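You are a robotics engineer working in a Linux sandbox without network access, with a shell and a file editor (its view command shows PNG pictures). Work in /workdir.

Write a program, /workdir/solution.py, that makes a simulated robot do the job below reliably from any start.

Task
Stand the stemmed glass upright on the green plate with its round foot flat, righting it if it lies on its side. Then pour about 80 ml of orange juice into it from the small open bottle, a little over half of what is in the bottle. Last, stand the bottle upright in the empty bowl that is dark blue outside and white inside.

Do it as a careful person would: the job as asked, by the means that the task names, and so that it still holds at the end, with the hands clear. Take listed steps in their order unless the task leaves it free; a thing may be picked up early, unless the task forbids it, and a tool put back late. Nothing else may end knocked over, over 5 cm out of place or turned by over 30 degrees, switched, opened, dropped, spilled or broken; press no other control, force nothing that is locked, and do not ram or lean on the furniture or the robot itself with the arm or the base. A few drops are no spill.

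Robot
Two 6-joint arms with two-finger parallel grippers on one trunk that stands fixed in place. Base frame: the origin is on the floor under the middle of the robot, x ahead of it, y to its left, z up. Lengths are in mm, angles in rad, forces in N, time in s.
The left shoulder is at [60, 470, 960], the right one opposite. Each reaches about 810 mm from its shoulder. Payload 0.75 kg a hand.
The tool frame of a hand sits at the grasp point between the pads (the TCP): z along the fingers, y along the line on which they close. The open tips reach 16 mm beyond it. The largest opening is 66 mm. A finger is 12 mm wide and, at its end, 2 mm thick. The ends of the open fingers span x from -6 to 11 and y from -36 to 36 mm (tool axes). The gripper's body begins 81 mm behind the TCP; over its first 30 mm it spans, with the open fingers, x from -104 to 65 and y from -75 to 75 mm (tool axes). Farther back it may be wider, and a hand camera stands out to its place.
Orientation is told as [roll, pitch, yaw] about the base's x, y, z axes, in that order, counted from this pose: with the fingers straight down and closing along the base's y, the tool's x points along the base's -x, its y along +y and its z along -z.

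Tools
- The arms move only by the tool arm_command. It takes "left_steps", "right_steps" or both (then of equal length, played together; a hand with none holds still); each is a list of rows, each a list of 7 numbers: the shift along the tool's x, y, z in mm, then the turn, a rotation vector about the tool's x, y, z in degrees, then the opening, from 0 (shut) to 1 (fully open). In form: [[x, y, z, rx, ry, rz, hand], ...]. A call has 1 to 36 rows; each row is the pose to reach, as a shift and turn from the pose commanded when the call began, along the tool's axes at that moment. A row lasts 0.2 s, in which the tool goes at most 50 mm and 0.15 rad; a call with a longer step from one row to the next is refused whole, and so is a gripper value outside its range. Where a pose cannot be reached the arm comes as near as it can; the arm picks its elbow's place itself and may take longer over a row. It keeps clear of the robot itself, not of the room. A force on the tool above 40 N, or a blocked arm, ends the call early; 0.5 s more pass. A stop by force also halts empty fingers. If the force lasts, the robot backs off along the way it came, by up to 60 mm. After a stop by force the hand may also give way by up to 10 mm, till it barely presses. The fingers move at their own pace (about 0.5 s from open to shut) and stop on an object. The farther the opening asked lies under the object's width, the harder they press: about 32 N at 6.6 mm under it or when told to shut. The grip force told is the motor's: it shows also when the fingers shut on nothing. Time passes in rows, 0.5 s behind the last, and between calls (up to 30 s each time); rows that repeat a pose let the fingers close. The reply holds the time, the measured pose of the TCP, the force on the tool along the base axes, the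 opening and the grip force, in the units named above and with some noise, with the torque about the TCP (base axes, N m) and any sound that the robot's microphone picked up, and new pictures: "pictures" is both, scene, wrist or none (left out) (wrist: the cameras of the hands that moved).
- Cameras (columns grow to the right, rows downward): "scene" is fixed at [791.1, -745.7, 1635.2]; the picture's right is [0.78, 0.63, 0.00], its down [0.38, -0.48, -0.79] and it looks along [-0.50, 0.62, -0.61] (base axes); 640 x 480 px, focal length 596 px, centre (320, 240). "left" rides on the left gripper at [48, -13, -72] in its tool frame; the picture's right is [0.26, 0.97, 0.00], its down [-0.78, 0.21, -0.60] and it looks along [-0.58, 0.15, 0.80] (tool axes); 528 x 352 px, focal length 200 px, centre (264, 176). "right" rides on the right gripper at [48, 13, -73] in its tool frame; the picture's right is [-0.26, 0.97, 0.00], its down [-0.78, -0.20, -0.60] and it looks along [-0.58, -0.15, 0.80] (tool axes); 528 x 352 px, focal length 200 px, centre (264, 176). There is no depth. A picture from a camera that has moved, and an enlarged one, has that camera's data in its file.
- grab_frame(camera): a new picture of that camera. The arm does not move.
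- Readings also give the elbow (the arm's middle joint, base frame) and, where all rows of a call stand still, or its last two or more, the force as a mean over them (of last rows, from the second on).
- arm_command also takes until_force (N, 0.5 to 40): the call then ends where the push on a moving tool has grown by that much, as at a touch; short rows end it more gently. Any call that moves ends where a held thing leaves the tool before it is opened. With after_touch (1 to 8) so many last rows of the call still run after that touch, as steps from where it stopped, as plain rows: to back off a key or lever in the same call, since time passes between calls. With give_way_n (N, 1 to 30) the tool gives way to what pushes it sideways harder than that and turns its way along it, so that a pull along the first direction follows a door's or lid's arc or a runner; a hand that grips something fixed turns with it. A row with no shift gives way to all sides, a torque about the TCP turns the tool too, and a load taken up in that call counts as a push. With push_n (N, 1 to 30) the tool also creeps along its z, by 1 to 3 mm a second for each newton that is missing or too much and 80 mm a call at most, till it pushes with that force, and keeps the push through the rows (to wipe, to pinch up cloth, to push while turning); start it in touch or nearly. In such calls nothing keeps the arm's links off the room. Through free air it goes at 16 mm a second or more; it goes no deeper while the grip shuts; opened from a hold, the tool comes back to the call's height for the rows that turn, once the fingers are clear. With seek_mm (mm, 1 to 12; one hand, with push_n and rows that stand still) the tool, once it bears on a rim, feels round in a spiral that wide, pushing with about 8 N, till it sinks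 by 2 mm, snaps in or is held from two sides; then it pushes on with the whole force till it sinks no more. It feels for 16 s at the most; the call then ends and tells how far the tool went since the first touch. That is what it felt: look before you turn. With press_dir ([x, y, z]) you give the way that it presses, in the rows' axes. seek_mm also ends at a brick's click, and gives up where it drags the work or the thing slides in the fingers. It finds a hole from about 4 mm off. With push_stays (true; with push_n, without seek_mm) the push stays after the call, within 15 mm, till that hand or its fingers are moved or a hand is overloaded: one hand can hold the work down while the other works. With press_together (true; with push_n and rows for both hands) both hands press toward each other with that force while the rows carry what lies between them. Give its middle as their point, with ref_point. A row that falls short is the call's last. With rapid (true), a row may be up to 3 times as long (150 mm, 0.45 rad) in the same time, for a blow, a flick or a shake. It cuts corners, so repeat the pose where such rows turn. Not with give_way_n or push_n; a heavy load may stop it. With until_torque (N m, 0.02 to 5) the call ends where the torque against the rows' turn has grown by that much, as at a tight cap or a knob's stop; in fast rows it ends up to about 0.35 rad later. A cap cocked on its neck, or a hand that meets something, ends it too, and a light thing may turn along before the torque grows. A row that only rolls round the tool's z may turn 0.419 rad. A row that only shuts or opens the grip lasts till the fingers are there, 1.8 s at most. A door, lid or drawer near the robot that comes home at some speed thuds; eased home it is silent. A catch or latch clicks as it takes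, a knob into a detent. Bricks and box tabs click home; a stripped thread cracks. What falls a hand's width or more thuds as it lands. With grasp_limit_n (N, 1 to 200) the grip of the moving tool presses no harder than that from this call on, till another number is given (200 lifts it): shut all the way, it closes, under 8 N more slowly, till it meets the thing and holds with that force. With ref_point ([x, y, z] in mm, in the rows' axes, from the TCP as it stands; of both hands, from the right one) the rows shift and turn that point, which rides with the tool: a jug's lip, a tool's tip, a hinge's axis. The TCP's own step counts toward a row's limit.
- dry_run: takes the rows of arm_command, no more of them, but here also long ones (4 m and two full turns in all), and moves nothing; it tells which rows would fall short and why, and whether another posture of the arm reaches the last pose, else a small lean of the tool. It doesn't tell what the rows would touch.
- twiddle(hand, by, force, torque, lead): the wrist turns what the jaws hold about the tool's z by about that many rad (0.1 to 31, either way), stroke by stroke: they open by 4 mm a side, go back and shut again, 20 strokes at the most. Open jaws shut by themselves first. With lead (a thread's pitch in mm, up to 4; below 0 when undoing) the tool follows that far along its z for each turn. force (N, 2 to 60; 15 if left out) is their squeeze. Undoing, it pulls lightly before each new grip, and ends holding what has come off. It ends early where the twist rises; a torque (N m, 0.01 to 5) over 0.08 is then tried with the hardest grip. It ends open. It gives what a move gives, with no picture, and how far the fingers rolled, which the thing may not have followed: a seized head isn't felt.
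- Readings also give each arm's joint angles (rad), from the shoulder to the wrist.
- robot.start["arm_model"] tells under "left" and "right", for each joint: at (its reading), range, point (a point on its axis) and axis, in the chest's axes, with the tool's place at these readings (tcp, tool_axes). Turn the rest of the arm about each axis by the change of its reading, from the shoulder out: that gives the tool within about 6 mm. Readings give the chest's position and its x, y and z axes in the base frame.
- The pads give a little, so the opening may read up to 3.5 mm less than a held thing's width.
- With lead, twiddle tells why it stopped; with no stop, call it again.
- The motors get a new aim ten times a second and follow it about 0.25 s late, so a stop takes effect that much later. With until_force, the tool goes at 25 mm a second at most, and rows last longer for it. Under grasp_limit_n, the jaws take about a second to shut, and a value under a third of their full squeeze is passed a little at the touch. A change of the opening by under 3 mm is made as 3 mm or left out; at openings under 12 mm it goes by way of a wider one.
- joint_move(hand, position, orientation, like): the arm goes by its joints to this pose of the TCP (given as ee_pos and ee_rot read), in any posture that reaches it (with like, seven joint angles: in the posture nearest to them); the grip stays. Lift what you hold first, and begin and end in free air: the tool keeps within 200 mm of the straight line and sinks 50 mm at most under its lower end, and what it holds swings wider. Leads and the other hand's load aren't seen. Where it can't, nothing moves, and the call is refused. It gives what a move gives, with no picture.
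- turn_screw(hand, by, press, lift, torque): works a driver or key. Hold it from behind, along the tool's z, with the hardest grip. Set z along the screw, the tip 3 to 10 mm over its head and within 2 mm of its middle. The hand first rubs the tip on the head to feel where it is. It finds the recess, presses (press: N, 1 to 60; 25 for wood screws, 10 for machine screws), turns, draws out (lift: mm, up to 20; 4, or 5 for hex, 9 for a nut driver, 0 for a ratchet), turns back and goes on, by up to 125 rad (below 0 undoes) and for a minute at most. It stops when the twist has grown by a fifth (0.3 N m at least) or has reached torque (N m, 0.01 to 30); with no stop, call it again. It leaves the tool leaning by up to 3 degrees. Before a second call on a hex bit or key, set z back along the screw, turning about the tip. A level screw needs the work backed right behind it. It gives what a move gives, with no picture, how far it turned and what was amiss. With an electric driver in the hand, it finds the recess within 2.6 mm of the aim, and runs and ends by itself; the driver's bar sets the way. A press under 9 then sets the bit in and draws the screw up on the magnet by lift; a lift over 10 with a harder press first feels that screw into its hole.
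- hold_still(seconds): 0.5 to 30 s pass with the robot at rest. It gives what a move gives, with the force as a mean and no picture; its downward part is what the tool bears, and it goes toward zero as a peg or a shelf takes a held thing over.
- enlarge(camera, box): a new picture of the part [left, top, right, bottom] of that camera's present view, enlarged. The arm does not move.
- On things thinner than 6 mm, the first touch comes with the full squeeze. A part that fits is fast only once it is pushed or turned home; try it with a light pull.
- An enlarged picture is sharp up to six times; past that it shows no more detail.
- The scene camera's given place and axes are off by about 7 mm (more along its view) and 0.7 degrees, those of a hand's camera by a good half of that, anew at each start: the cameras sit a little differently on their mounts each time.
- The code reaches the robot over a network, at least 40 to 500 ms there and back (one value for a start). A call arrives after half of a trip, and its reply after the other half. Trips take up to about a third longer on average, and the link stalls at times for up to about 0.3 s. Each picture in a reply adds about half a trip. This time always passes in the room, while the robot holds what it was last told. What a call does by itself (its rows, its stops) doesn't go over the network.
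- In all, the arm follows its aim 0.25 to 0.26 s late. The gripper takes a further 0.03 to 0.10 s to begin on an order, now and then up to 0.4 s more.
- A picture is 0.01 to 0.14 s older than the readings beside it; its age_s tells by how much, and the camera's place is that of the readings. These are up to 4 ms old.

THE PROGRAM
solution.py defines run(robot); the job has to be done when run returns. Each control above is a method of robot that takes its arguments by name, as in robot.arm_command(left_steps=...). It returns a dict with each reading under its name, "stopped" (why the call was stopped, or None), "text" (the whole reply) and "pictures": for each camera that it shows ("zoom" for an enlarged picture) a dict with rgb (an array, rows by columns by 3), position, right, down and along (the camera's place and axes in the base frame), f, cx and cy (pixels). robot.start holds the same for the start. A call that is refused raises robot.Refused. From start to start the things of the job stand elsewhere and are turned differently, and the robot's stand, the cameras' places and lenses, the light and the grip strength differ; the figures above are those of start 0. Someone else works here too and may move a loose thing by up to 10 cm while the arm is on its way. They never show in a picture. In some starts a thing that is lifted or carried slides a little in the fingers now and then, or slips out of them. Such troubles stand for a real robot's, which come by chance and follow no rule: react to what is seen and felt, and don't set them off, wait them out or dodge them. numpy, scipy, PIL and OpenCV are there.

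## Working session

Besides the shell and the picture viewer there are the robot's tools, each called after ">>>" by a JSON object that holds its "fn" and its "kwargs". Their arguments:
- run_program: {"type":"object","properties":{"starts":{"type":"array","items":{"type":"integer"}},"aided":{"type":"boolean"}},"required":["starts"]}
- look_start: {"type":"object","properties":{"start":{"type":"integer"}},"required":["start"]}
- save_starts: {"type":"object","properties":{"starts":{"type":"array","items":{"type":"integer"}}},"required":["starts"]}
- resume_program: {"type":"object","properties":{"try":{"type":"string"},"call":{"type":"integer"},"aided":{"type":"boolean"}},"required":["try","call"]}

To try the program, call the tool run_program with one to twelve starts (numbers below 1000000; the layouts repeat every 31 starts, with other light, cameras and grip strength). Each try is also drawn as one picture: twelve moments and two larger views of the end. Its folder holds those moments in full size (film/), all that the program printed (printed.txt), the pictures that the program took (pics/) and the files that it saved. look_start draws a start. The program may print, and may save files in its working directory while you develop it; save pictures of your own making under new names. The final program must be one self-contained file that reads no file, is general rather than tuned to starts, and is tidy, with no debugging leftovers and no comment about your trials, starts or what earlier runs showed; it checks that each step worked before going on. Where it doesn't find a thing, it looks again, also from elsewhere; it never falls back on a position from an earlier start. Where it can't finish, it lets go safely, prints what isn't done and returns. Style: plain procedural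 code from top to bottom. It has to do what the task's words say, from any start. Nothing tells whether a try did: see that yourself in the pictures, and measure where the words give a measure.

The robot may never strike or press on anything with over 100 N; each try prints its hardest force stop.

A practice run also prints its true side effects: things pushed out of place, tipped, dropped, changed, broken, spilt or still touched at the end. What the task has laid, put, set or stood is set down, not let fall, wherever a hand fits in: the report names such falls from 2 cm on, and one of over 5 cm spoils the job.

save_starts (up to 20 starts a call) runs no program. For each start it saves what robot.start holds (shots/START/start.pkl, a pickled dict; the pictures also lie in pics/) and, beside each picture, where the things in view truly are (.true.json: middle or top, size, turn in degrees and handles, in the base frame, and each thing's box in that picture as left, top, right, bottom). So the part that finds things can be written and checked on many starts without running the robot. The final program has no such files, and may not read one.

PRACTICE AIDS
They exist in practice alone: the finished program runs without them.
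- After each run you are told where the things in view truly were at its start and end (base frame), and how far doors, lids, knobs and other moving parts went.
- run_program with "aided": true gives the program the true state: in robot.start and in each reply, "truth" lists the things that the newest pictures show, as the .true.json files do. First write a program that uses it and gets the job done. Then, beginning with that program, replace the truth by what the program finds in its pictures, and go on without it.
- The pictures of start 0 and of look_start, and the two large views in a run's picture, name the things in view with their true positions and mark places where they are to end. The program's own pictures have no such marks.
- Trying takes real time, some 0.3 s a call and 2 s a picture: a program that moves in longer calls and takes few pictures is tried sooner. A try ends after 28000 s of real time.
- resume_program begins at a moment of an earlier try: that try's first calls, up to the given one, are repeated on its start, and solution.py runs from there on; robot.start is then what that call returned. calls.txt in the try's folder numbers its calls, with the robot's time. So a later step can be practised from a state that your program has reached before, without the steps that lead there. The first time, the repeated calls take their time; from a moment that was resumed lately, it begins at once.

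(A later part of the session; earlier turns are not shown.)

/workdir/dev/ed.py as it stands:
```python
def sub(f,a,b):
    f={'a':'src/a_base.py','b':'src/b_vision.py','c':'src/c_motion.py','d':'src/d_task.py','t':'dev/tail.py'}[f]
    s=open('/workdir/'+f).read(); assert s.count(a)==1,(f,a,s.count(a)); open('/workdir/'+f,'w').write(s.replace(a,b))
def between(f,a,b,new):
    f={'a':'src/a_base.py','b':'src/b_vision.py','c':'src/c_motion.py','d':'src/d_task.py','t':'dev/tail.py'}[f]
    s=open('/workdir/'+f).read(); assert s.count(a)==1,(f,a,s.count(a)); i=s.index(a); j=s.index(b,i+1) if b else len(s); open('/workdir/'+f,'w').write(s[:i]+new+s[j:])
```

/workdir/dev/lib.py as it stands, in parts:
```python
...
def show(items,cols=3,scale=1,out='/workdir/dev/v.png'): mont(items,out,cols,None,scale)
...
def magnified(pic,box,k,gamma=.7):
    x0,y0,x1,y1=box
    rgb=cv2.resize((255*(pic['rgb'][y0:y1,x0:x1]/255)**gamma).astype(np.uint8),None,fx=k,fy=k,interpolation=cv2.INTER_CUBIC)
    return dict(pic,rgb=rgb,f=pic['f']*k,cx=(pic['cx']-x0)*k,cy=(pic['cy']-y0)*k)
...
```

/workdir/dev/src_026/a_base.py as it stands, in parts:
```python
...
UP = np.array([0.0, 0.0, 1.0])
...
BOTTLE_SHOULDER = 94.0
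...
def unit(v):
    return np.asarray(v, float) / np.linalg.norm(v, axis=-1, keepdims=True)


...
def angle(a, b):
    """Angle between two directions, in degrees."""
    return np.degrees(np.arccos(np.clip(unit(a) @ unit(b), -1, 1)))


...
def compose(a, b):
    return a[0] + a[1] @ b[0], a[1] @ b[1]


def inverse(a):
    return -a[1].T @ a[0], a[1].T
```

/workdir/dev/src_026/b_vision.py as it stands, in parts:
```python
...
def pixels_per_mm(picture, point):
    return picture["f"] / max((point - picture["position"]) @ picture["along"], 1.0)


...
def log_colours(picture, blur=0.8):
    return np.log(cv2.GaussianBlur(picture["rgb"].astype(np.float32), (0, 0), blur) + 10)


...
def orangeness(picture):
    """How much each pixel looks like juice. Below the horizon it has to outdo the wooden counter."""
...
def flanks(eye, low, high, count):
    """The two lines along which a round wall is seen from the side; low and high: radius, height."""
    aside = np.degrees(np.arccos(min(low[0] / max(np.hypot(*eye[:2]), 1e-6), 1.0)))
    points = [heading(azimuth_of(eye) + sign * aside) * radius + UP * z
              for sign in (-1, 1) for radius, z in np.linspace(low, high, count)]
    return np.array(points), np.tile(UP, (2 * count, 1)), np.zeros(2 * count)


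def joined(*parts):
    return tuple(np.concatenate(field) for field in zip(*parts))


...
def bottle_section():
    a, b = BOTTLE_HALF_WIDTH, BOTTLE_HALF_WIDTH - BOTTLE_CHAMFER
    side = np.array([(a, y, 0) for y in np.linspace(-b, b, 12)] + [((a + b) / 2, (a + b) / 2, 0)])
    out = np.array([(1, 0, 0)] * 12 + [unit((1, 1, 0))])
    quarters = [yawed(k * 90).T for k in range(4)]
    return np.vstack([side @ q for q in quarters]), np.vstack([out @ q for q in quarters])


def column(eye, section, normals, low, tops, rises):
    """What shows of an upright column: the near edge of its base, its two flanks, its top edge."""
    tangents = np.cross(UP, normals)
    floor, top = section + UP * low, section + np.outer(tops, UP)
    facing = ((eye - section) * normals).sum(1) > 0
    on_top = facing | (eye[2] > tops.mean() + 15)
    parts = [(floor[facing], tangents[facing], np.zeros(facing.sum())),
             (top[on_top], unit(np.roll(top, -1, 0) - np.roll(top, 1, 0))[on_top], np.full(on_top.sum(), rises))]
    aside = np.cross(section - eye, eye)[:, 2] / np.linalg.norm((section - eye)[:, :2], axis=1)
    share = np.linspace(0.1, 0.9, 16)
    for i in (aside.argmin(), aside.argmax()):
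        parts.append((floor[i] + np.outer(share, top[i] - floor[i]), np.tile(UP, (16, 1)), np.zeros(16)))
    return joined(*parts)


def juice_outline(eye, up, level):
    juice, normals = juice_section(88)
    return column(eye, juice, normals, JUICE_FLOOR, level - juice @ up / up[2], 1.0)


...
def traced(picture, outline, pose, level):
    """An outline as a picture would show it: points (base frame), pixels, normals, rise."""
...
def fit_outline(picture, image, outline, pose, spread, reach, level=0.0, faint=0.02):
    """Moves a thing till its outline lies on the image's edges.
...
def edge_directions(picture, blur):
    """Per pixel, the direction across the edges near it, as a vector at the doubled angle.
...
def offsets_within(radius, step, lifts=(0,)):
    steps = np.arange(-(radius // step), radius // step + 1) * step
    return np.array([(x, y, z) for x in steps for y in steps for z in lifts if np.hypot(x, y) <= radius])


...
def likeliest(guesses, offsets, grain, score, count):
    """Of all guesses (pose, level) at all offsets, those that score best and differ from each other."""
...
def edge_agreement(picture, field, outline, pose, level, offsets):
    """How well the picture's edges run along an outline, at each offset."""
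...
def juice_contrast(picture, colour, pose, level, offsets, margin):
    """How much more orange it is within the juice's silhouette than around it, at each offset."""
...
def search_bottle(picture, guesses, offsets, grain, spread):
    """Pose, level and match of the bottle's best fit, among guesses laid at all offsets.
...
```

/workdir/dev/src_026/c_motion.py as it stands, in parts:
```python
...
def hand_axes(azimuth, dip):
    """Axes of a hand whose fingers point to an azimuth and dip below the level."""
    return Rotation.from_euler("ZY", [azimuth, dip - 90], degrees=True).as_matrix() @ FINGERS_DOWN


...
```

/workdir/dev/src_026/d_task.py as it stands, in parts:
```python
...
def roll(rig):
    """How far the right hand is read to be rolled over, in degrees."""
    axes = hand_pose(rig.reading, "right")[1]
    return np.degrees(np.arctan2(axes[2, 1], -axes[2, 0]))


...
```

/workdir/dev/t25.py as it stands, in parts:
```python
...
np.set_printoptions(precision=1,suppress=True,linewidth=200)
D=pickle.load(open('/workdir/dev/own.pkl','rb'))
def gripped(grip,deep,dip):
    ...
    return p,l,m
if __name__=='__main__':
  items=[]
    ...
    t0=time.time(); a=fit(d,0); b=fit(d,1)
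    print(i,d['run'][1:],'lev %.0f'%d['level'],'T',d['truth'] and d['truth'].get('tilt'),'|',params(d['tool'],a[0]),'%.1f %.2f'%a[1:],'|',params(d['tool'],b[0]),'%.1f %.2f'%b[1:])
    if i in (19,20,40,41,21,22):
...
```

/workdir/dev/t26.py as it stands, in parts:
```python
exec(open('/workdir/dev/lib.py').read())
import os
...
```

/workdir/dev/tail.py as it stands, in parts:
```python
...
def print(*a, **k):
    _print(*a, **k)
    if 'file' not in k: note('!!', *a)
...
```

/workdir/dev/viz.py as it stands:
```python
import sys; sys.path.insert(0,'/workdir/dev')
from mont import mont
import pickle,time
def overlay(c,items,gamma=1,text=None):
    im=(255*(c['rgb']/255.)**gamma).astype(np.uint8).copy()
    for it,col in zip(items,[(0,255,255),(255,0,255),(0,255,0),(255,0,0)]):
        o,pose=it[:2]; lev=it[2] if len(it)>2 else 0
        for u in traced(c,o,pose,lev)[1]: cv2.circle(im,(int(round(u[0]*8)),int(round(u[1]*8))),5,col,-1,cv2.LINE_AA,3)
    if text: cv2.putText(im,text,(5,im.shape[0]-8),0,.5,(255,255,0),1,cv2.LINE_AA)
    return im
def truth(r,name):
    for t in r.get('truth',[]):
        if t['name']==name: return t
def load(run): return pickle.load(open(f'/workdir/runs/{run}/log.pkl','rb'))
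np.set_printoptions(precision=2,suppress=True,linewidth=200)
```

```bash
cd /workdir && time python dev/t25.py
```

```text
0 22_start11 lev 71 T 3 | [31.  -2.3 -3.6  0.9] 76.9 0.93 | [29.  -1.9 -2.1  1. ] 73.7 0.50
1 22_start11 lev 71 T 2 | [31.1 -2.3 -3.8  0.9] 77.5 0.91 | [29.  -2.1 -2.   0.8] 73.4 0.52
2 22_start11 lev 47 T 2 | [ 20.9  -2.8 -10.2   0.9] 46.0 0.89 | [15.4 -2.  -5.6  1. ] 38.3 0.54
3 22_start11 lev 34 T 1 | [ 19.8  -2.5 -10.5   0.8] 27.6 0.90 | [14.8 -1.9 -5.7  0.8] 22.5 0.57
4 22_start2 lev 71 T 11 | [ 23.2  -5.2 -11.4  -0.1] 71.4 0.55 | [21.3 -5.5 -9.9  0.1] 71.9 0.56
5 22_start2 lev 59 T 7 | [ 24.   -5.2 -12.3  -0.2] 39.1 0.82 | [21.4 -5.5 -9.9 -0. ] 39.6 0.53
6 22_start2 lev 53 T 5 | [ 23.7  -5.2 -12.   -0.1] 38.7 0.77 | [21.4 -5.6 -9.8 -0.1] 35.8 0.57
7 22_start25 lev 49 T 9 | [ 42.5 -15.9  27.7  -0.4] 52.6 0.54 | [ 44.4 -16.   27.4  -0.3] 54.1 0.29
8 22_start25 lev 29 T 3 | [ 9.1 -9.8 10.1 -1.7] 23.5 0.78 | [ 10.1 -10.   10.4  -1.8] 24.0 0.52
9 22_start25 lev 38 T 4 | [48.  -8.8 10.4 -1. ] 42.5 0.81 | [49.6 -8.5 11.8 -1.6] 44.4 0.40
10 22_start25 lev 38 T 10 | [51.5 -6.5  4.5 -0.3] 46.2 0.78 | [52.3 -8.3  5.4 -1.1] 46.0 0.41
11 22_start25 lev 38 T 11 | [52.8 -4.2  6.2  0.5] 49.5 0.73 | [52.6 -6.6  9.2 -0. ] 48.1 0.38
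12 22_start4 lev 70 T 5 | [31.4 -2.1 -3.5  0.9] 77.3 0.83 | [29.1 -2.3 -1.   0.9] 71.4 0.63
13 22_start4 lev 69 T 3 | [31.  -2.1 -3.3  0.9] 74.9 0.91 | [29.2 -2.4 -0.9  0.9] 69.5 0.60
14 22_start4 lev 41 T 3 | [31.1 -2.5 -2.7  0.8] 42.6 0.98 | [29.1 -2.4 -0.8  0.8] 40.3 0.67
15 23_start13 lev 67 T 8 | [40.1 -2.2 -5.1 -0.2] 71.0 0.84 | [39.3 -1.5 -5.   0.2] 71.7 0.52
16 23_start2 lev 73 T 5 | [34.6  0.8 -7.7  0.5] 76.4 0.64 | [28.9  1.2 -1.2  0.5] 74.7 0.41
17 23_start25 lev 72 T 5 | [32.7 -3.3 -2.2 -1.2] 71.8 0.96 | [31.5 -2.4 -1.4 -1. ] 72.7 0.51
18 23_start3 lev 72 T 1 | [32.9 -3.4 -2.   0.8] 73.4 1.09 | [32.2 -4.  -1.2  0.9] 70.6 0.59
19 26_start0 lev 76 T 3 | [36.4 -2.5 -0.3  1.6] 79.7 0.95 | [34.1 -2.2  2.2  1.8] 74.9 0.55
20 26_start0 lev 27 T 2 | [13.4 -1.5 -9.4  1.7] 7.5 1.15 | [ 14.4  -1.2 -10.9   1.6] 7.9 0.68
21 26_start10 lev 74 T 8 | [ 31.6  -8.2 -10.9   0.1] 61.9 0.75 | [28.7 -9.3 -8.  -0.6] 65.7 0.34
22 26_start10 lev 28 T 10 | [35.9 -8.  14.4  0.8] 28.2 0.85 | [36.5 -9.4 13.3  0.2] 28.2 0.55
23 26_start12 lev 69 T 1 | [39.7 -2.9  3.9 -0.1] 68.5 1.05 | [40.7 -2.8  1.9  0. ] 71.4 0.63
24 26_start12 lev 29 T 7 | [42.5 -3.  12.3 -0. ] 28.8 1.02 | [43.4 -1.9  9.7  0.3] 29.7 0.66
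25 26_start12 lev 29 T 19 | [53.1  2.   9.9  1.1] 29.5 0.80 | [51.8 -0.9 13.8  0.5] 27.7 0.58
26 26_start14 lev 74 T 4 | [35.8 -4.1 -1.   0.2] 77.3 0.81 | [33.3 -4.1  2.   0.1] 71.8 0.57
27 26_start14 lev 28 T 2 | [30.2 -5.7  8.4 -0.1] 24.7 1.05 | [33.1 -4.   2.3  0.1] 27.8 0.61
28 26_start16 lev 74 T 5 | [37.5 -4.2  2.2  0.8] 78.6 0.98 | [35.7 -4.1  5.   0.6] 73.9 0.55
29 26_start16 lev 31 T 14 | [36.4 -5.9 17.1  0.4] 31.4 1.01 | [37.1 -4.9 15.5  0.8] 32.6 0.61
30 26_start16 lev 31 T 35 | [41.  -7.7 30.3  0.9] 31.2 0.99 | [42.  -6.7 27.6  1.4] 32.8 0.59
31 26_start16 lev 31 T 56 | [ 44.9 -10.8  48.9  -0. ] 32.6 0.71 | [ 44.4 -11.7  49.7  -0.1] 29.8 0.42
32 26_start16 lev 31 T 58 | [ 39.7 -18.6  51.1  -1.6] 25.0 0.55 | [ 39.2 -19.7  52.8  -1.8] 24.5 0.27
33 26_start16 lev 31 T 55 | [ 40.7 -21.4  45.2  -0.6] 20.1 0.65 | [ 42.  -22.2  45.5  -1.5] 20.4 0.32
34 26_start17 lev 75 T 5 | [32.9 -4.2 -1.   0.1] 73.5 0.87 | [31.7 -4.4  0.9  0.1] 70.0 0.58
35 26_start17 lev 28 T 4 | [16.9 -2.  -9.6 -0.1] 11.4 0.96 | [11.9 -3.8 -4.8 -0.2] 5.1 0.67
36 26_start18 lev 70 T 4 | [38.4 -3.6 -5.3  1.2] 75.2 0.96 | [37.  -4.6 -3.3  1.3] 70.3 0.56
37 26_start18 lev 28 T 2 | [37.4 -6.1  2.6  1.2] 27.0 1.03 | [39.3 -4.6 -1.4  1.2] 29.0 0.54
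38 26_start6 lev 76 T 2 | [29.2 -4.   2.1 -0.7] 72.3 0.97 | [27.7 -3.1  3.  -0.5] 71.2 0.61
39 26_start6 lev 26 T 2 | [ 16.1  -1.5 -17.1  -0.6] 11.6 1.08 | [ 14.5  -1.3 -15.   -0.3] 10.7 0.65
40 26_start7 lev 83 T 5 | [33.8 -4.2  8.9  0.5] 73.7 1.00 | [33.7 -5.   9.2  0.3] 71.9 0.61
41 26_start7 lev 37 T 6 | [32.6 -5.1 11.7  0.4] 37.0 1.15 | [33.6 -4.9  9.3  0.3] 38.0 0.62
42 26_start7 lev 37 T 16 | [33.4 -4.8 10.6  0.3] 37.3 1.00 | [33.6 -5.2 10.   0.3] 37.3 0.66
43 26_start8 lev 71 T 5 | [31.5 -5.7 -6.7  0.2] 63.5 0.67 | [29.9 -5.6 -5.3  0.5] 71.8 0.57
44 26_start8 lev 28 T 5 | [34.2 -5.8  5.3 -0.3] 30.1 0.97 | [34.9 -6.3  3.8  0. ] 30.3 0.63
45 26_start8 lev 28 T 13 | [26.9 -9.  18.3  0.7] 21.0 0.52 | [33.2 -7.2  6.8  0.4] 28.1 0.58
46 26_start9 lev 69 T 6 | [33.1 -3.2 -5.4 -0.8] 71.3 0.81 | [32.1 -2.5 -4.8 -0.5] 71.4 0.62
47 26_start9 lev 25 T 5 | [ 16.1  -1.1 -12.3  -0.5] 8.2 1.14 | [14.9 -1.7 -9.1 -0.7] 6.8 0.73
real	0m18.643s
user	0m18.202s
sys	0m0.560s
```

View /workdir/dev/v.png

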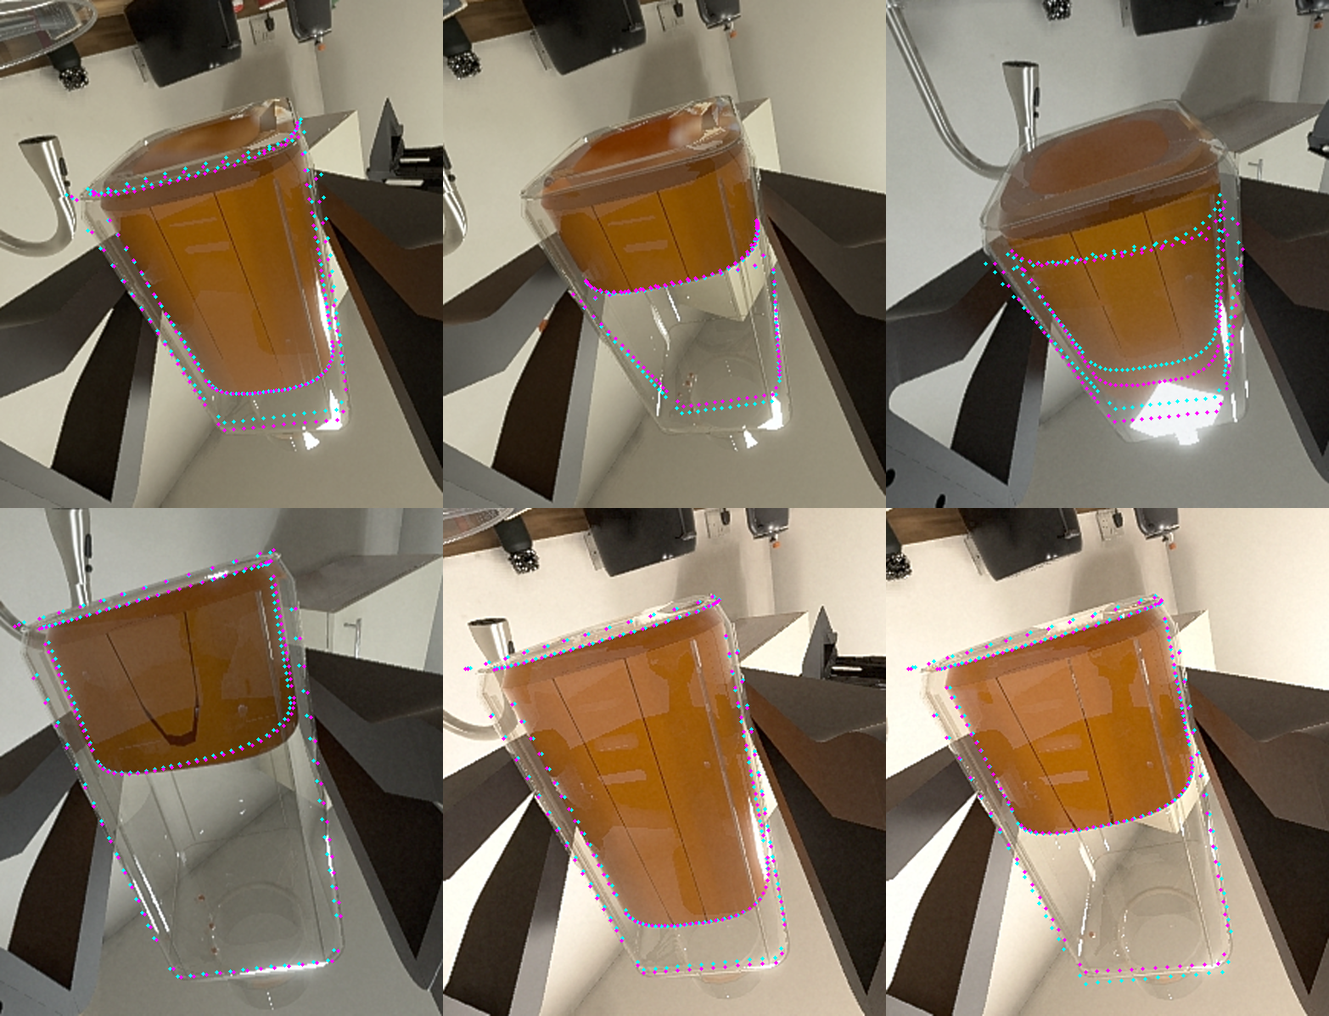

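```bash
cd /workdir && cat > dev/t27.py <<'EOF'
exec(open('/workdir/dev/lib.py').read())
np.set_printoptions(precision=1,suppress=True,linewidth=200)
D=pickle.load(open('/workdir/dev/own.pkl','rb'))
def column(eye, section, normals, low, tops, rises):
    tangents = np.cross(UP, normals)
    floor, top = section + UP * low, section + np.outer(tops, UP)
    facing = ((eye - section) * normals).sum(1) > 0
    on_floor, on_top = facing | (eye[2] < low - 2), facing | (eye[2] > tops.mean() + 15)
    parts = [(floor[on_floor], tangents[on_floor], np.zeros(on_floor.sum())),
             (top[on_top], unit(np.roll(top, -1, 0) - np.roll(top, 1, 0))[on_top], np.full(on_top.sum(), rises))]
    aside = np.cross(section - eye, eye)[:, 2] / np.linalg.norm((section - eye)[:, :2], axis=1)
    share = np.linspace(0.1, 0.9, 16)
    for i in (aside.argmin(), aside.argmax()):
        parts.append((floor[i] + np.outer(share, top[i] - floor[i]), np.tile(UP, (16, 1)), np.zeros(16)))
    return joined(*parts)
def gripped(grip,deep,dip):
    axes=hand_axes(0,dip).T
    return np.array([0,0,deep])-axes[:,2]*grip,axes
def body_outline(eye,up,level):
    wall,normals=bottle_section()
    return joined(column(eye,wall,normals,1.0,np.full(len(wall),BOTTLE_SHOULDER),0.0),juice_outline(eye,up,level))
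def params(tool,pose):
    h=compose(inverse(tool),pose); t=-h[0]@h[1]
    return np.array([t[2],-t[0],angle(h[1][:,2],UP)-90,t[1]])
def fit(d,levels,sl):
    pic,tool=d['pic'],d['tool']
    guesses=[(compose(tool,gripped(32,0,dip)),l) for dip in range(-18,37,6) for l in levels]
    offs=np.array([(x,0,z) for x in range(-18,19,2) for z in range(-12,13,2)])@tool[1].T
    grain=2
    blur = max(grain / 2 * pixels_per_mm(pic, tool[0]), 0.8)
    colour, field,image = orangeness(pic), edge_directions(pic, blur),log_colours(pic)
    blurred = cv2.GaussianBlur(colour, (0, 0), blur)
    def score(pose, level):
        return juice_contrast(pic, blurred, pose, level, offs, grain) + 1.5 * edge_agreement(pic, field, body_outline, pose, level, offs)
    fits=[]
    for pose,level in likeliest(guesses,offs,grain,score,10):
        pose,level,match=fit_outline(pic,image,body_outline,pose,(8,1,8,1,6,1,sl),grain+1,level,0.03)
        fits.append((pose,level,match+juice_contrast(pic,colour,pose,level,np.zeros((1,3)),3)[0]/2))
    return max(fits,key=lambda f:f[2])
if __name__=='__main__':
  items=[]
  for i,d in enumerate(D):
    t0=time.time(); a=fit(d,[d['level']],2); t1=time.time()-t0; b=fit(d,[d['level']+k for k in (-10,-5,0,5,10)],6)
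    print(i,d['run'][1:],'lev %.0f'%d['level'],'T',d['truth'] and d['truth'].get('tilt'),'|',params(d['tool'],a[0]),'%.1f %.2f'%a[1:],'|',params(d['tool'],b[0]),'%.1f %.2f'%b[1:],'%.1fs'%t1)
    if i in map(int,sys.argv[1:]):
        c=magnified(d['pic'],(110,20,400,352),1.8,.8); im=c['rgb'].copy()
        for f,col in ((a,(0,255,255)),(b,(255,0,255))):
            for u in traced(c,body_outline,f[0],f[1])[1]: cv2.circle(im,(int(u[0]),int(u[1])),2,col,-1)
        items.append(im)
  if items: show(items,3,.85)
EOF
time python dev/t27.py 20 21 4 35 39 2
```

```text
0 22_start11 lev 71 T 3 | [27.1 -1.9 -4.5  1.2] 75.3 0.92 | [27.1 -1.7 -4.7  1.3] 76.0 0.93 0.4s
1 22_start11 lev 71 T 2 | [27.3 -2.1 -4.5  1.1] 75.3 0.93 | [27.2 -1.9 -4.6  1.2] 76.1 0.94 0.3s
2 22_start11 lev 47 T 2 | [27.1 -1.7 -4.6  1.1] 49.9 0.96 | [27.1 -1.6 -4.6  1.1] 50.1 0.96 0.3s
3 22_start11 lev 34 T 1 | [27.1 -1.5 -4.7  1. ] 35.1 0.99 | [27.1 -1.5 -4.7  1. ] 35.1 0.99 0.3s
4 22_start2 lev 71 T 11 | [ 21.7  -5.6 -10.1  -0.1] 72.2 0.83 | [ 21.7  -5.6 -10.1  -0.1] 56.3 0.86 0.3s
5 22_start2 lev 59 T 7 | [ 22.1  -5.6 -10.5  -0.3] 59.4 0.86 | [ 22.1  -5.6 -10.5  -0.3] 48.0 0.91 0.3s
6 22_start2 lev 53 T 5 | [ 21.9  -5.6 -10.3  -0.1] 52.5 0.83 | [ 22.   -5.6 -10.3  -0.2] 41.6 0.88 0.3s
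7 22_start25 lev 49 T 9 | [48.9 -6.   9.   0.3] 43.7 0.65 | [ 44.9 -10.8  18.3  -1.2] 36.2 0.66 0.3s
8 22_start25 lev 29 T 3 | [48.7 -6.   7.7  0.4] 28.7 0.63 | [11.4 -6.9  6.  -0.1] 29.0 0.61 0.3s
9 22_start25 lev 38 T 4 | [ 40.2 -10.   15.5  -1.3] 35.2 0.76 | [47.6 -8.9 12.5 -1.5] 42.4 0.86 0.3s
10 22_start25 lev 38 T 10 | [47.1 -8.7 13.3 -1.3] 42.1 0.79 | [47.1 -8.7 13.6 -1.2] 42.2 0.79 0.3s
11 22_start25 lev 38 T 11 | [ 44.3 -10.3  17.7  -1.3] 39.3 0.70 | [53.6 -8.8 13.6 -1.4] 48.6 0.73 0.3s
12 22_start4 lev 70 T 5 | [30.6 -2.5 -2.8  1.1] 75.3 0.88 | [30.5 -2.3 -2.9  1.1] 76.1 0.88 0.3s
13 22_start4 lev 69 T 3 | [30.7 -2.5 -2.7  1.1] 73.3 0.87 | [30.6 -2.4 -2.8  1.1] 74.0 0.87 0.3s
14 22_start4 lev 41 T 3 | [31.5 -2.1  0.7  0.8] 42.8 0.95 | [31.5 -2.1  0.7  0.8] 42.9 0.95 0.3s
15 23_start13 lev 67 T 8 | [38.3  0.7 -2.4  1.3] 72.1 0.86 | [37.4 -1.2 -7.7  0.6] 73.6 0.86 0.3s
16 23_start2 lev 73 T 5 | [30.4 -2.3 -4.7 -1.5] 73.9 0.84 | [30.4 -2.3 -4.7 -1.5] 73.8 0.84 0.3s
17 23_start25 lev 72 T 5 | [30.4 -2.9 -3.9 -1.2] 73.7 0.87 | [30.5 -2.9 -4.  -1.2] 74.0 0.88 0.3s
18 23_start3 lev 72 T 1 | [32.5 -4.1 -1.4  0.8] 71.0 0.92 | [32.5 -4.1 -1.4  0.8] 71.0 0.92 0.3s
19 26_start0 lev 76 T 3 | [31.9 -2.6  0.5  1.8] 74.2 0.92 | [31.9 -2.7  0.5  1.7] 73.9 0.92 0.3s
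20 26_start0 lev 27 T 2 | [30.8 -2.3  1.   1.7] 25.6 0.95 | [30.8 -2.3  0.9  1.7] 25.5 0.95 0.3s
21 26_start10 lev 74 T 8 | [ 33.3 -10.1  -1.6  -1. ] 72.1 0.73 | [32.2 -7.7 -4.8  0.3] 68.3 0.73 0.3s
22 26_start10 lev 28 T 10 | [36.6 -9.5 13.3  0.1] 28.2 0.89 | [36.4 -9.4 13.5  0.2] 24.0 0.90 0.3s
23 26_start12 lev 69 T 1 | [37.4 -2.4  1.6  0.2] 69.0 0.91 | [37.4 -2.4  1.6  0.2] 69.0 0.91 0.3s
24 26_start12 lev 29 T 7 | [43.4 -1.8  9.7  0.2] 29.7 1.03 | [43.4 -1.8  9.7  0.2] 29.7 1.03 0.3s
25 26_start12 lev 29 T 19 | [46.4  0.5 11.5  0.3] 22.6 0.71 | [51.8 -0.9 13.8  0.5] 27.7 0.86 0.3s
26 26_start14 lev 74 T 4 | [32.1 -2.6  3.1  1. ] 72.0 0.89 | [32.2 -3.5  2.6  0.3] 71.2 0.86 0.3s
27 26_start14 lev 28 T 2 | [32.3 -3.6  2.6  0.3] 27.5 1.00 | [32.3 -3.6  2.6  0.3] 27.5 1.00 0.3s
28 26_start16 lev 74 T 5 | [26.1 -3.8  3.   1. ] 67.4 0.90 | [26.1 -4.   3.1  0.9] 66.7 0.90 0.3s
29 26_start16 lev 31 T 14 | [37.1 -4.9 15.5  0.8] 32.6 1.00 | [39.6 -3.4 10.   0.7] 35.6 1.01 0.3s
30 26_start16 lev 31 T 35 | [42.  -6.8 27.5  1.3] 32.8 0.96 | [42.  -6.8 27.5  1.3] 32.8 0.96 0.3s
31 26_start16 lev 31 T 56 | [44.9 -8.8 35.9  0.6] 34.6 0.72 | [46.6 -7.  37.8  0.9] 37.2 0.79 0.3s
32 26_start16 lev 31 T 58 | [ 45.6 -12.4  30.7  -0.4] 34.0 0.55 | [ 45.1 -13.6  33.4  -0. ] 33.6 0.54 0.3s
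33 26_start16 lev 31 T 55 | [ 45.6 -16.   27.3  -0.7] 27.1 0.57 | [ 37.2 -23.3  42.8  -0.8] 27.2 0.64 0.3s
34 26_start17 lev 75 T 5 | [33.6 -2.2  4.5  1. ] 71.7 0.89 | [33.3 -3.1  3.2  0.8] 71.3 0.94 0.3s
35 26_start17 lev 28 T 4 | [31.2 -3.9  1.4  0.1] 25.6 1.01 | [31.2 -3.9  1.4  0.1] 25.6 1.01 0.3s
36 26_start18 lev 70 T 4 | [39.2 -4.2 -1.5  1.1] 71.5 0.87 | [39.3 -4.3 -1.5  1.1] 71.5 0.88 0.3s
37 26_start18 lev 28 T 2 | [38.7 -4.5 -1.2  1.5] 28.5 0.91 | [38.7 -4.5 -1.3  1.4] 28.5 0.91 0.3s
38 26_start6 lev 76 T 2 | [27.9 -3.1  2.9 -0.6] 71.6 0.95 | [27.9 -3.1  3.  -0.6] 71.4 0.95 0.3s
39 26_start6 lev 26 T 2 | [27.8 -3.   3.2 -0.6] 25.3 1.01 | [27.8 -3.   3.2 -0.6] 25.3 1.01 0.3s
40 26_start7 lev 83 T 5 | [42.  -5.   8.3  0.6] 81.4 0.82 | [30.3 -4.9  9.1  0.4] 68.9 0.97 0.3s
41 26_start7 lev 37 T 6 | [30.4 -4.8  9.2  0.4] 34.9 0.93 | [30.5 -5.   9.2  0.4] 34.7 0.96 0.3s
42 26_start7 lev 37 T 16 | [30.8 -4.8  8.7  0.5] 35.0 0.84 | [30.8 -4.9  8.7  0.5] 34.9 0.84 0.3s
43 26_start8 lev 71 T 5 | [29.6 -5.5 -5.1  0.3] 71.7 0.81 | [31.1 -5.4 -6.8  0.9] 66.7 0.81 0.3s
44 26_start8 lev 28 T 5 | [33.7 -6.1  3.6  0.2] 29.2 0.91 | [33.6 -6.1  3.7  0.2] 29.2 0.90 0.3s
45 26_start8 lev 28 T 13 | [28.6  5.5 14.2  0.4] 32.5 0.60 | [28.5  5.7 14.4  0.4] 32.5 0.60 0.3s
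46 26_start9 lev 69 T 6 | [32.7 -2.7 -5.3 -0.8] 72.0 0.85 | [32.7 -2.7 -5.3 -0.8] 72.3 0.85 0.3s
47 26_start9 lev 25 T 5 | [31.6 -2.2 -4.3 -0.3] 24.2 1.00 | [31.6 -2.2 -4.3 -0.3] 24.1 1.00 0.3s
real	0m35.282s
user	0m34.917s
sys	0m0.536s
```

View /workdir/dev/v.png

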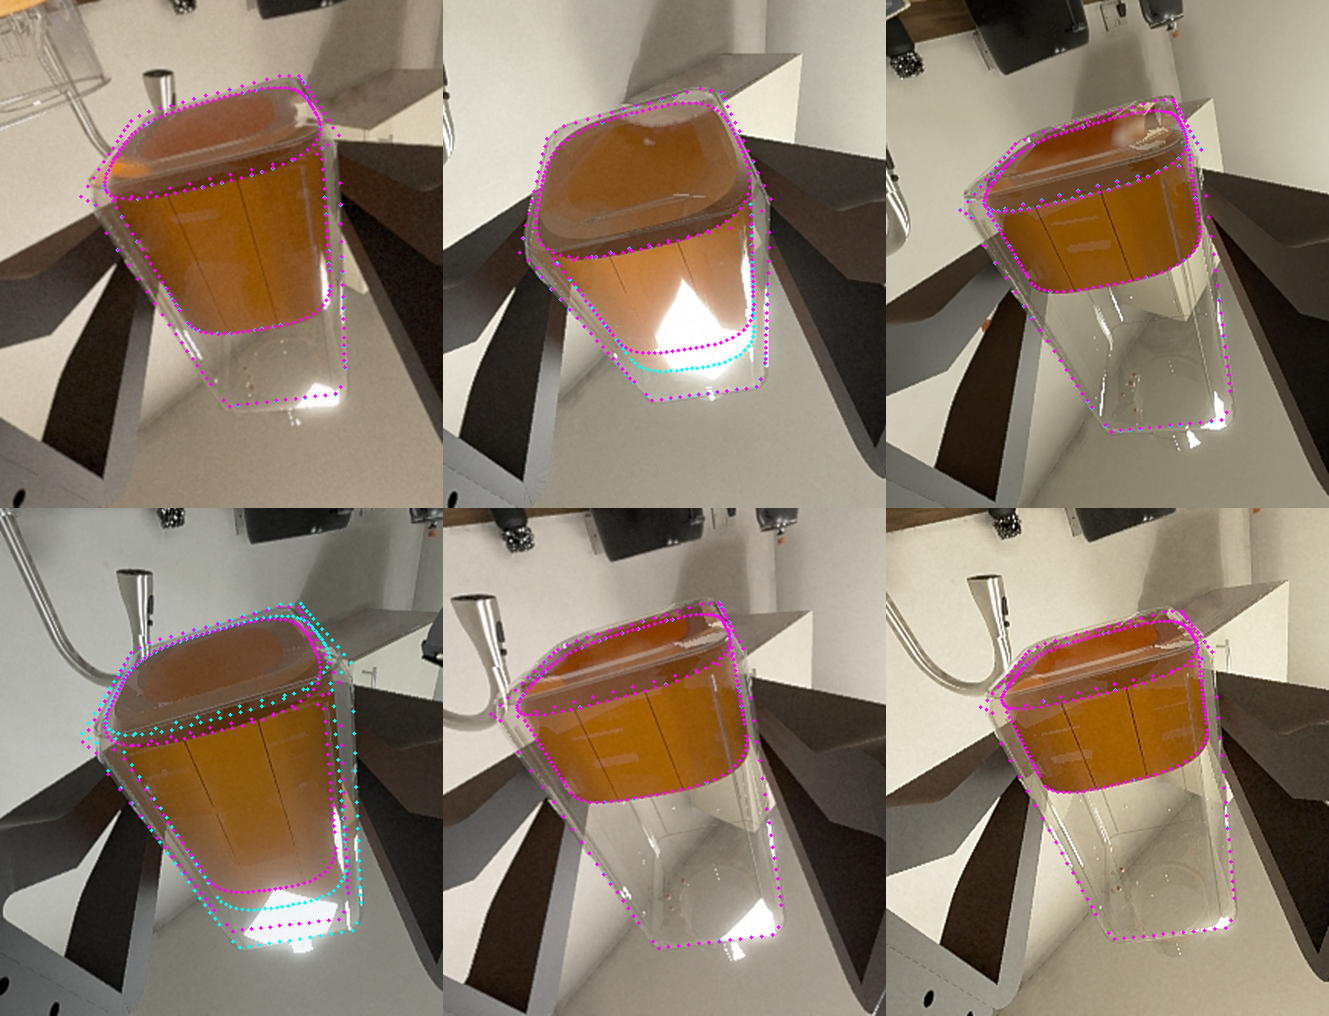

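```bash
cd /workdir && python - <<'EOF'
exec(open('/workdir/dev/ed.py').read())
sub('b','''    on_top = facing | (eye[2] > tops.mean() + 15)
    parts = [(floor[facing], tangents[facing], np.zeros(facing.sum())),''','''    on_floor, on_top = facing | (eye[2] < low - 2), facing | (eye[2] > tops.mean() + 15)
    parts = [(floor[on_floor], tangents[on_floor], np.zeros(on_floor.sum())),''')
sub('b','"""What shows of an upright column: the near edge of its base, its two flanks, its top edge."""','"""What shows of an upright column: the edges of its base and its top, and its two flanks."""')
EOF
cat > dev/t28.py <<'EOF'
exec(open('/workdir/dev/lib.py').read())
np.set_printoptions(precision=1,suppress=True,linewidth=200)
D=pickle.load(open('/workdir/dev/bot.pkl','rb'))
import collections
seen=set(); rows=collections.defaultdict(dict)
for d in D:
    k=d['who'].split('<')[0]
    if not d['full'] or (d['run'],k) in seen or k not in('seek_bottle','pick_bottle','hand_over','steer','measure_juice'): continue
    if d['fit']['match']<.5 and k=='seek_bottle': continue
    seen.add((d['run'],k))
    g,o,gr,sp=d['args']; l0=g[0][1]; t0=time.time()
    poses=[p for p,l in g if l==l0]
    if k=='measure_juice': poses=poses[:1]; o=offsets_within(22,2,np.arange(-14,15,2))
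    f=search_bottle(d['pic'],[(p,l) for p in poses for l in (58,65,72,79,86)],o,gr,sp[:6]+(5,))
    rows[d['run']][k]='%s %.0f(%.2f)>%.1f(%.2f) %.0fs'%(k[:4],d['fit']['level'],d['fit']['match'],f[1],f[2],time.time()-t0)
for r,v in rows.items(): print(r[1:].ljust(11),' | '.join(v.values()))
EOF
time python dev/t28.py
```

```text
21_start1   seek 70(0.87)>69.8(0.87) 1s | pick 71(0.73)>70.9(0.73) 2s | hand 70(1.09)>71.0(1.09) 1s | meas 70(0.74)>68.2(0.65) 0s
21_start2   seek 71(0.77)>71.4(0.77) 1s | pick 69(0.80)>69.4(0.79) 2s | hand 71(1.10)>72.4(1.12) 1s | meas 71(0.53)>49.9(0.58) 0s
21_start4   seek 70(0.90)>70.2(0.90) 1s | pick 69(0.76)>69.7(0.76) 2s | hand 70(1.09)>69.1(1.43) 1s | meas 70(0.81)>73.3(0.86) 0s
22_start11  seek 71(0.68)>70.8(0.68) 1s | pick 70(0.78)>70.1(0.78) 2s | hand 71(1.10)>71.3(1.10) 1s | stee 71(0.69)>79.8(0.70) 3s | meas 71(0.67)>70.8(0.67) 1s
22_start2   seek 71(0.78)>71.4(0.78) 1s | pick 70(0.79)>69.8(0.78) 2s | hand 71(1.11)>73.3(1.39) 1s | stee 71(0.72)>63.6(0.73) 3s | meas 59(0.65)>58.9(0.65) 1s
22_start25  seek 49(0.70)>50.5(0.68) 1s | pick 62(0.67)>70.1(0.76) 2s | hand 49(0.91)>75.2(1.15) 1s | stee 49(0.53)>71.0(0.74) 3s | meas 29(0.70)>81.8(0.56) 1s
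22_start4   seek 70(0.90)>70.2(0.90) 1s | pick 69(0.77)>68.9(0.77) 2s | hand 70(1.02)>68.4(1.35) 1s | stee 70(0.68)>83.2(0.72) 3s | meas 69(0.71)>69.2(0.71) 1s
23_start13  seek 69(0.70)>69.2(0.70) 1s | pick 72(0.72)>74.0(0.72) 2s | hand 67(0.97)>66.7(0.97) 1s | stee 67(0.66)>69.7(0.77) 3s | meas 70(0.76)>69.9(0.75) 1s
23_start2   seek 71(0.78)>71.4(0.78) 1s | pick 71(0.81)>70.7(0.81) 2s | hand 73(1.14)>74.2(1.46) 1s | stee 73(0.79)>69.8(0.88) 3s | meas 70(0.72)>70.4(0.72) 1s
23_start25  seek 50(0.68)>51.1(0.67) 1s | pick 70(0.83)>70.1(0.82) 2s | hand 72(1.14)>71.8(1.14) 1s | stee 72(0.84)>69.9(0.88) 3s | meas 71(0.81)>70.6(0.81) 1s
23_start3   seek 70(0.70)>70.2(0.70) 1s | pick 71(0.74)>70.9(0.74) 2s | hand 72(1.07)>71.9(1.12) 1s | stee 72(0.96)>70.3(1.01) 3s | meas 71(0.86)>70.8(0.86) 1s
26_start0   seek 69(0.69)>68.1(0.73) 1s | pick 70(0.81)>70.2(0.81) 2s | hand 76(0.97)>74.8(0.99) 1s | stee 76(0.74)>70.5(0.91) 3s | meas 71(0.85)>71.0(0.85) 1s
26_start10  seek 70(0.74)>70.0(0.74) 1s | pick 71(0.72)>70.6(0.72) 2s | hand 74(1.12)>73.9(1.12) 1s | stee 74(0.63)>69.9(0.76) 3s | meas 71(0.73)>70.5(0.73) 1s
26_start12  seek 71(0.67)>71.2(0.67) 1s | pick 71(0.79)>71.3(0.79) 2s | hand 69(1.07)>68.8(1.07) 1s | stee 69(0.88)>70.3(0.93) 3s | meas 71(0.80)>70.7(0.80) 1s
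26_start14  seek 71(0.65)>71.2(0.65) 1s | pick 60(0.59)>59.5(0.59) 2s | hand 74(1.15)>69.3(1.24) 1s | stee 74(0.71)>70.2(0.87) 2s | meas 71(0.77)>70.7(0.77) 1s
26_start16  seek 70(0.78)>70.1(0.78) 1s | pick 70(0.74)>69.6(0.74) 2s | hand 74(1.01)>69.1(0.99) 1s | stee 74(0.73)>69.7(0.84) 2s | meas 71(0.74)>71.4(0.74) 1s
26_start17  seek 71(0.82)>70.8(0.81) 1s | pick 56(0.69)>55.9(0.69) 2s | hand 75(1.16)>72.8(1.49) 1s | stee 75(0.70)>70.3(0.82) 3s | meas 71(0.73)>70.7(0.73) 1s
26_start18  seek 69(0.71)>69.5(0.71) 1s | pick 71(0.65)>71.1(0.65) 2s | hand 70(1.03)>62.6(1.27) 1s | stee 70(0.87)>70.4(0.87) 3s | meas 71(0.77)>70.9(0.77) 1s
26_start5   seek 69(0.61)>68.8(0.61) 1s | pick 71(0.83)>71.1(0.82) 2s
26_start6   seek 70(0.67)>70.2(0.66) 1s | pick 74(0.61)>73.5(0.61) 2s | hand 76(0.98)>73.6(0.92) 1s | stee 76(0.75)>70.1(0.92) 3s | meas 71(0.76)>70.7(0.76) 1s
26_start7   seek 71(0.65)>70.9(0.64) 1s | pick 82(0.79)>71.0(0.74) 2s | hand 83(0.88)>57.2(0.91) 1s | stee 83(0.59)>70.4(0.86) 3s | meas 80(0.57)>65.0(0.56) 1s
26_start8   seek 69(0.77)>69.2(0.77) 1s | pick 71(0.82)>71.3(0.82) 2s | hand 71(1.06)>71.1(1.05) 1s | stee 71(0.89)>70.0(0.89) 2s | meas 70(0.79)>70.5(0.79) 1s
26_start9   seek 69(0.73)>69.2(0.73) 1s | pick 71(0.59)>69.0(0.59) 2s | hand 69(1.11)>68.3(1.16) 1s | stee 69(0.81)>70.1(0.82) 3s | meas 70(0.72)>69.9(0.72) 1s
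real	2m31.950s
user	3m55.454s
sys	0m7.725s
```

```bash
cd /workdir && for s in 0 10 16 6 9 12; do grep -h TIPPED runs/026_start$s/dbg.txt | tail -1; done; python - <<'EOF'
import subprocess,re,cv2,numpy as np
ims=[]
for s in (0,10,16,6,9,12):
    v=re.findall(r'TIPPED v(\d+)',open(f'/workdir/runs/026_start{s}/dbg.txt').read())[-1]
    im=cv2.imread(f'/workdir/runs/026_start{s}/v{int(v):03d}.jpg'); ims.append(cv2.resize(im,(480,int(480*im.shape[0]/im.shape[1])))[:460]); 
ims=[np.pad(i,((0,460-i.shape[0]),(0,0),(0,0))) for i in ims]
cv2.imwrite('/workdir/dev/v.png',np.vstack([np.hstack(ims[:3]),np.hstack(ims[3:])]))
EOF
```

```text
   TIPPED v50 read 86.9 true 88 mouth-glass [22.3 22.7 59.4]
   TIPPED v54 read 95.5 true 88 mouth-glass [ 8.7 29.2 50. ]
   TIPPED v47 read 84.7 true 87 mouth-glass [ 1.9 26.3 60. ]
   TIPPED v50 read 91.0 true 89 mouth-glass [ 2.9  8.1 45.1]
   TIPPED v48 read 91.8 true 89 mouth-glass [ 5.3  9.4 45. ]
   TIPPED v48 read 88.1 true 88 mouth-glass [ 4.2 21.1 52.1]
```

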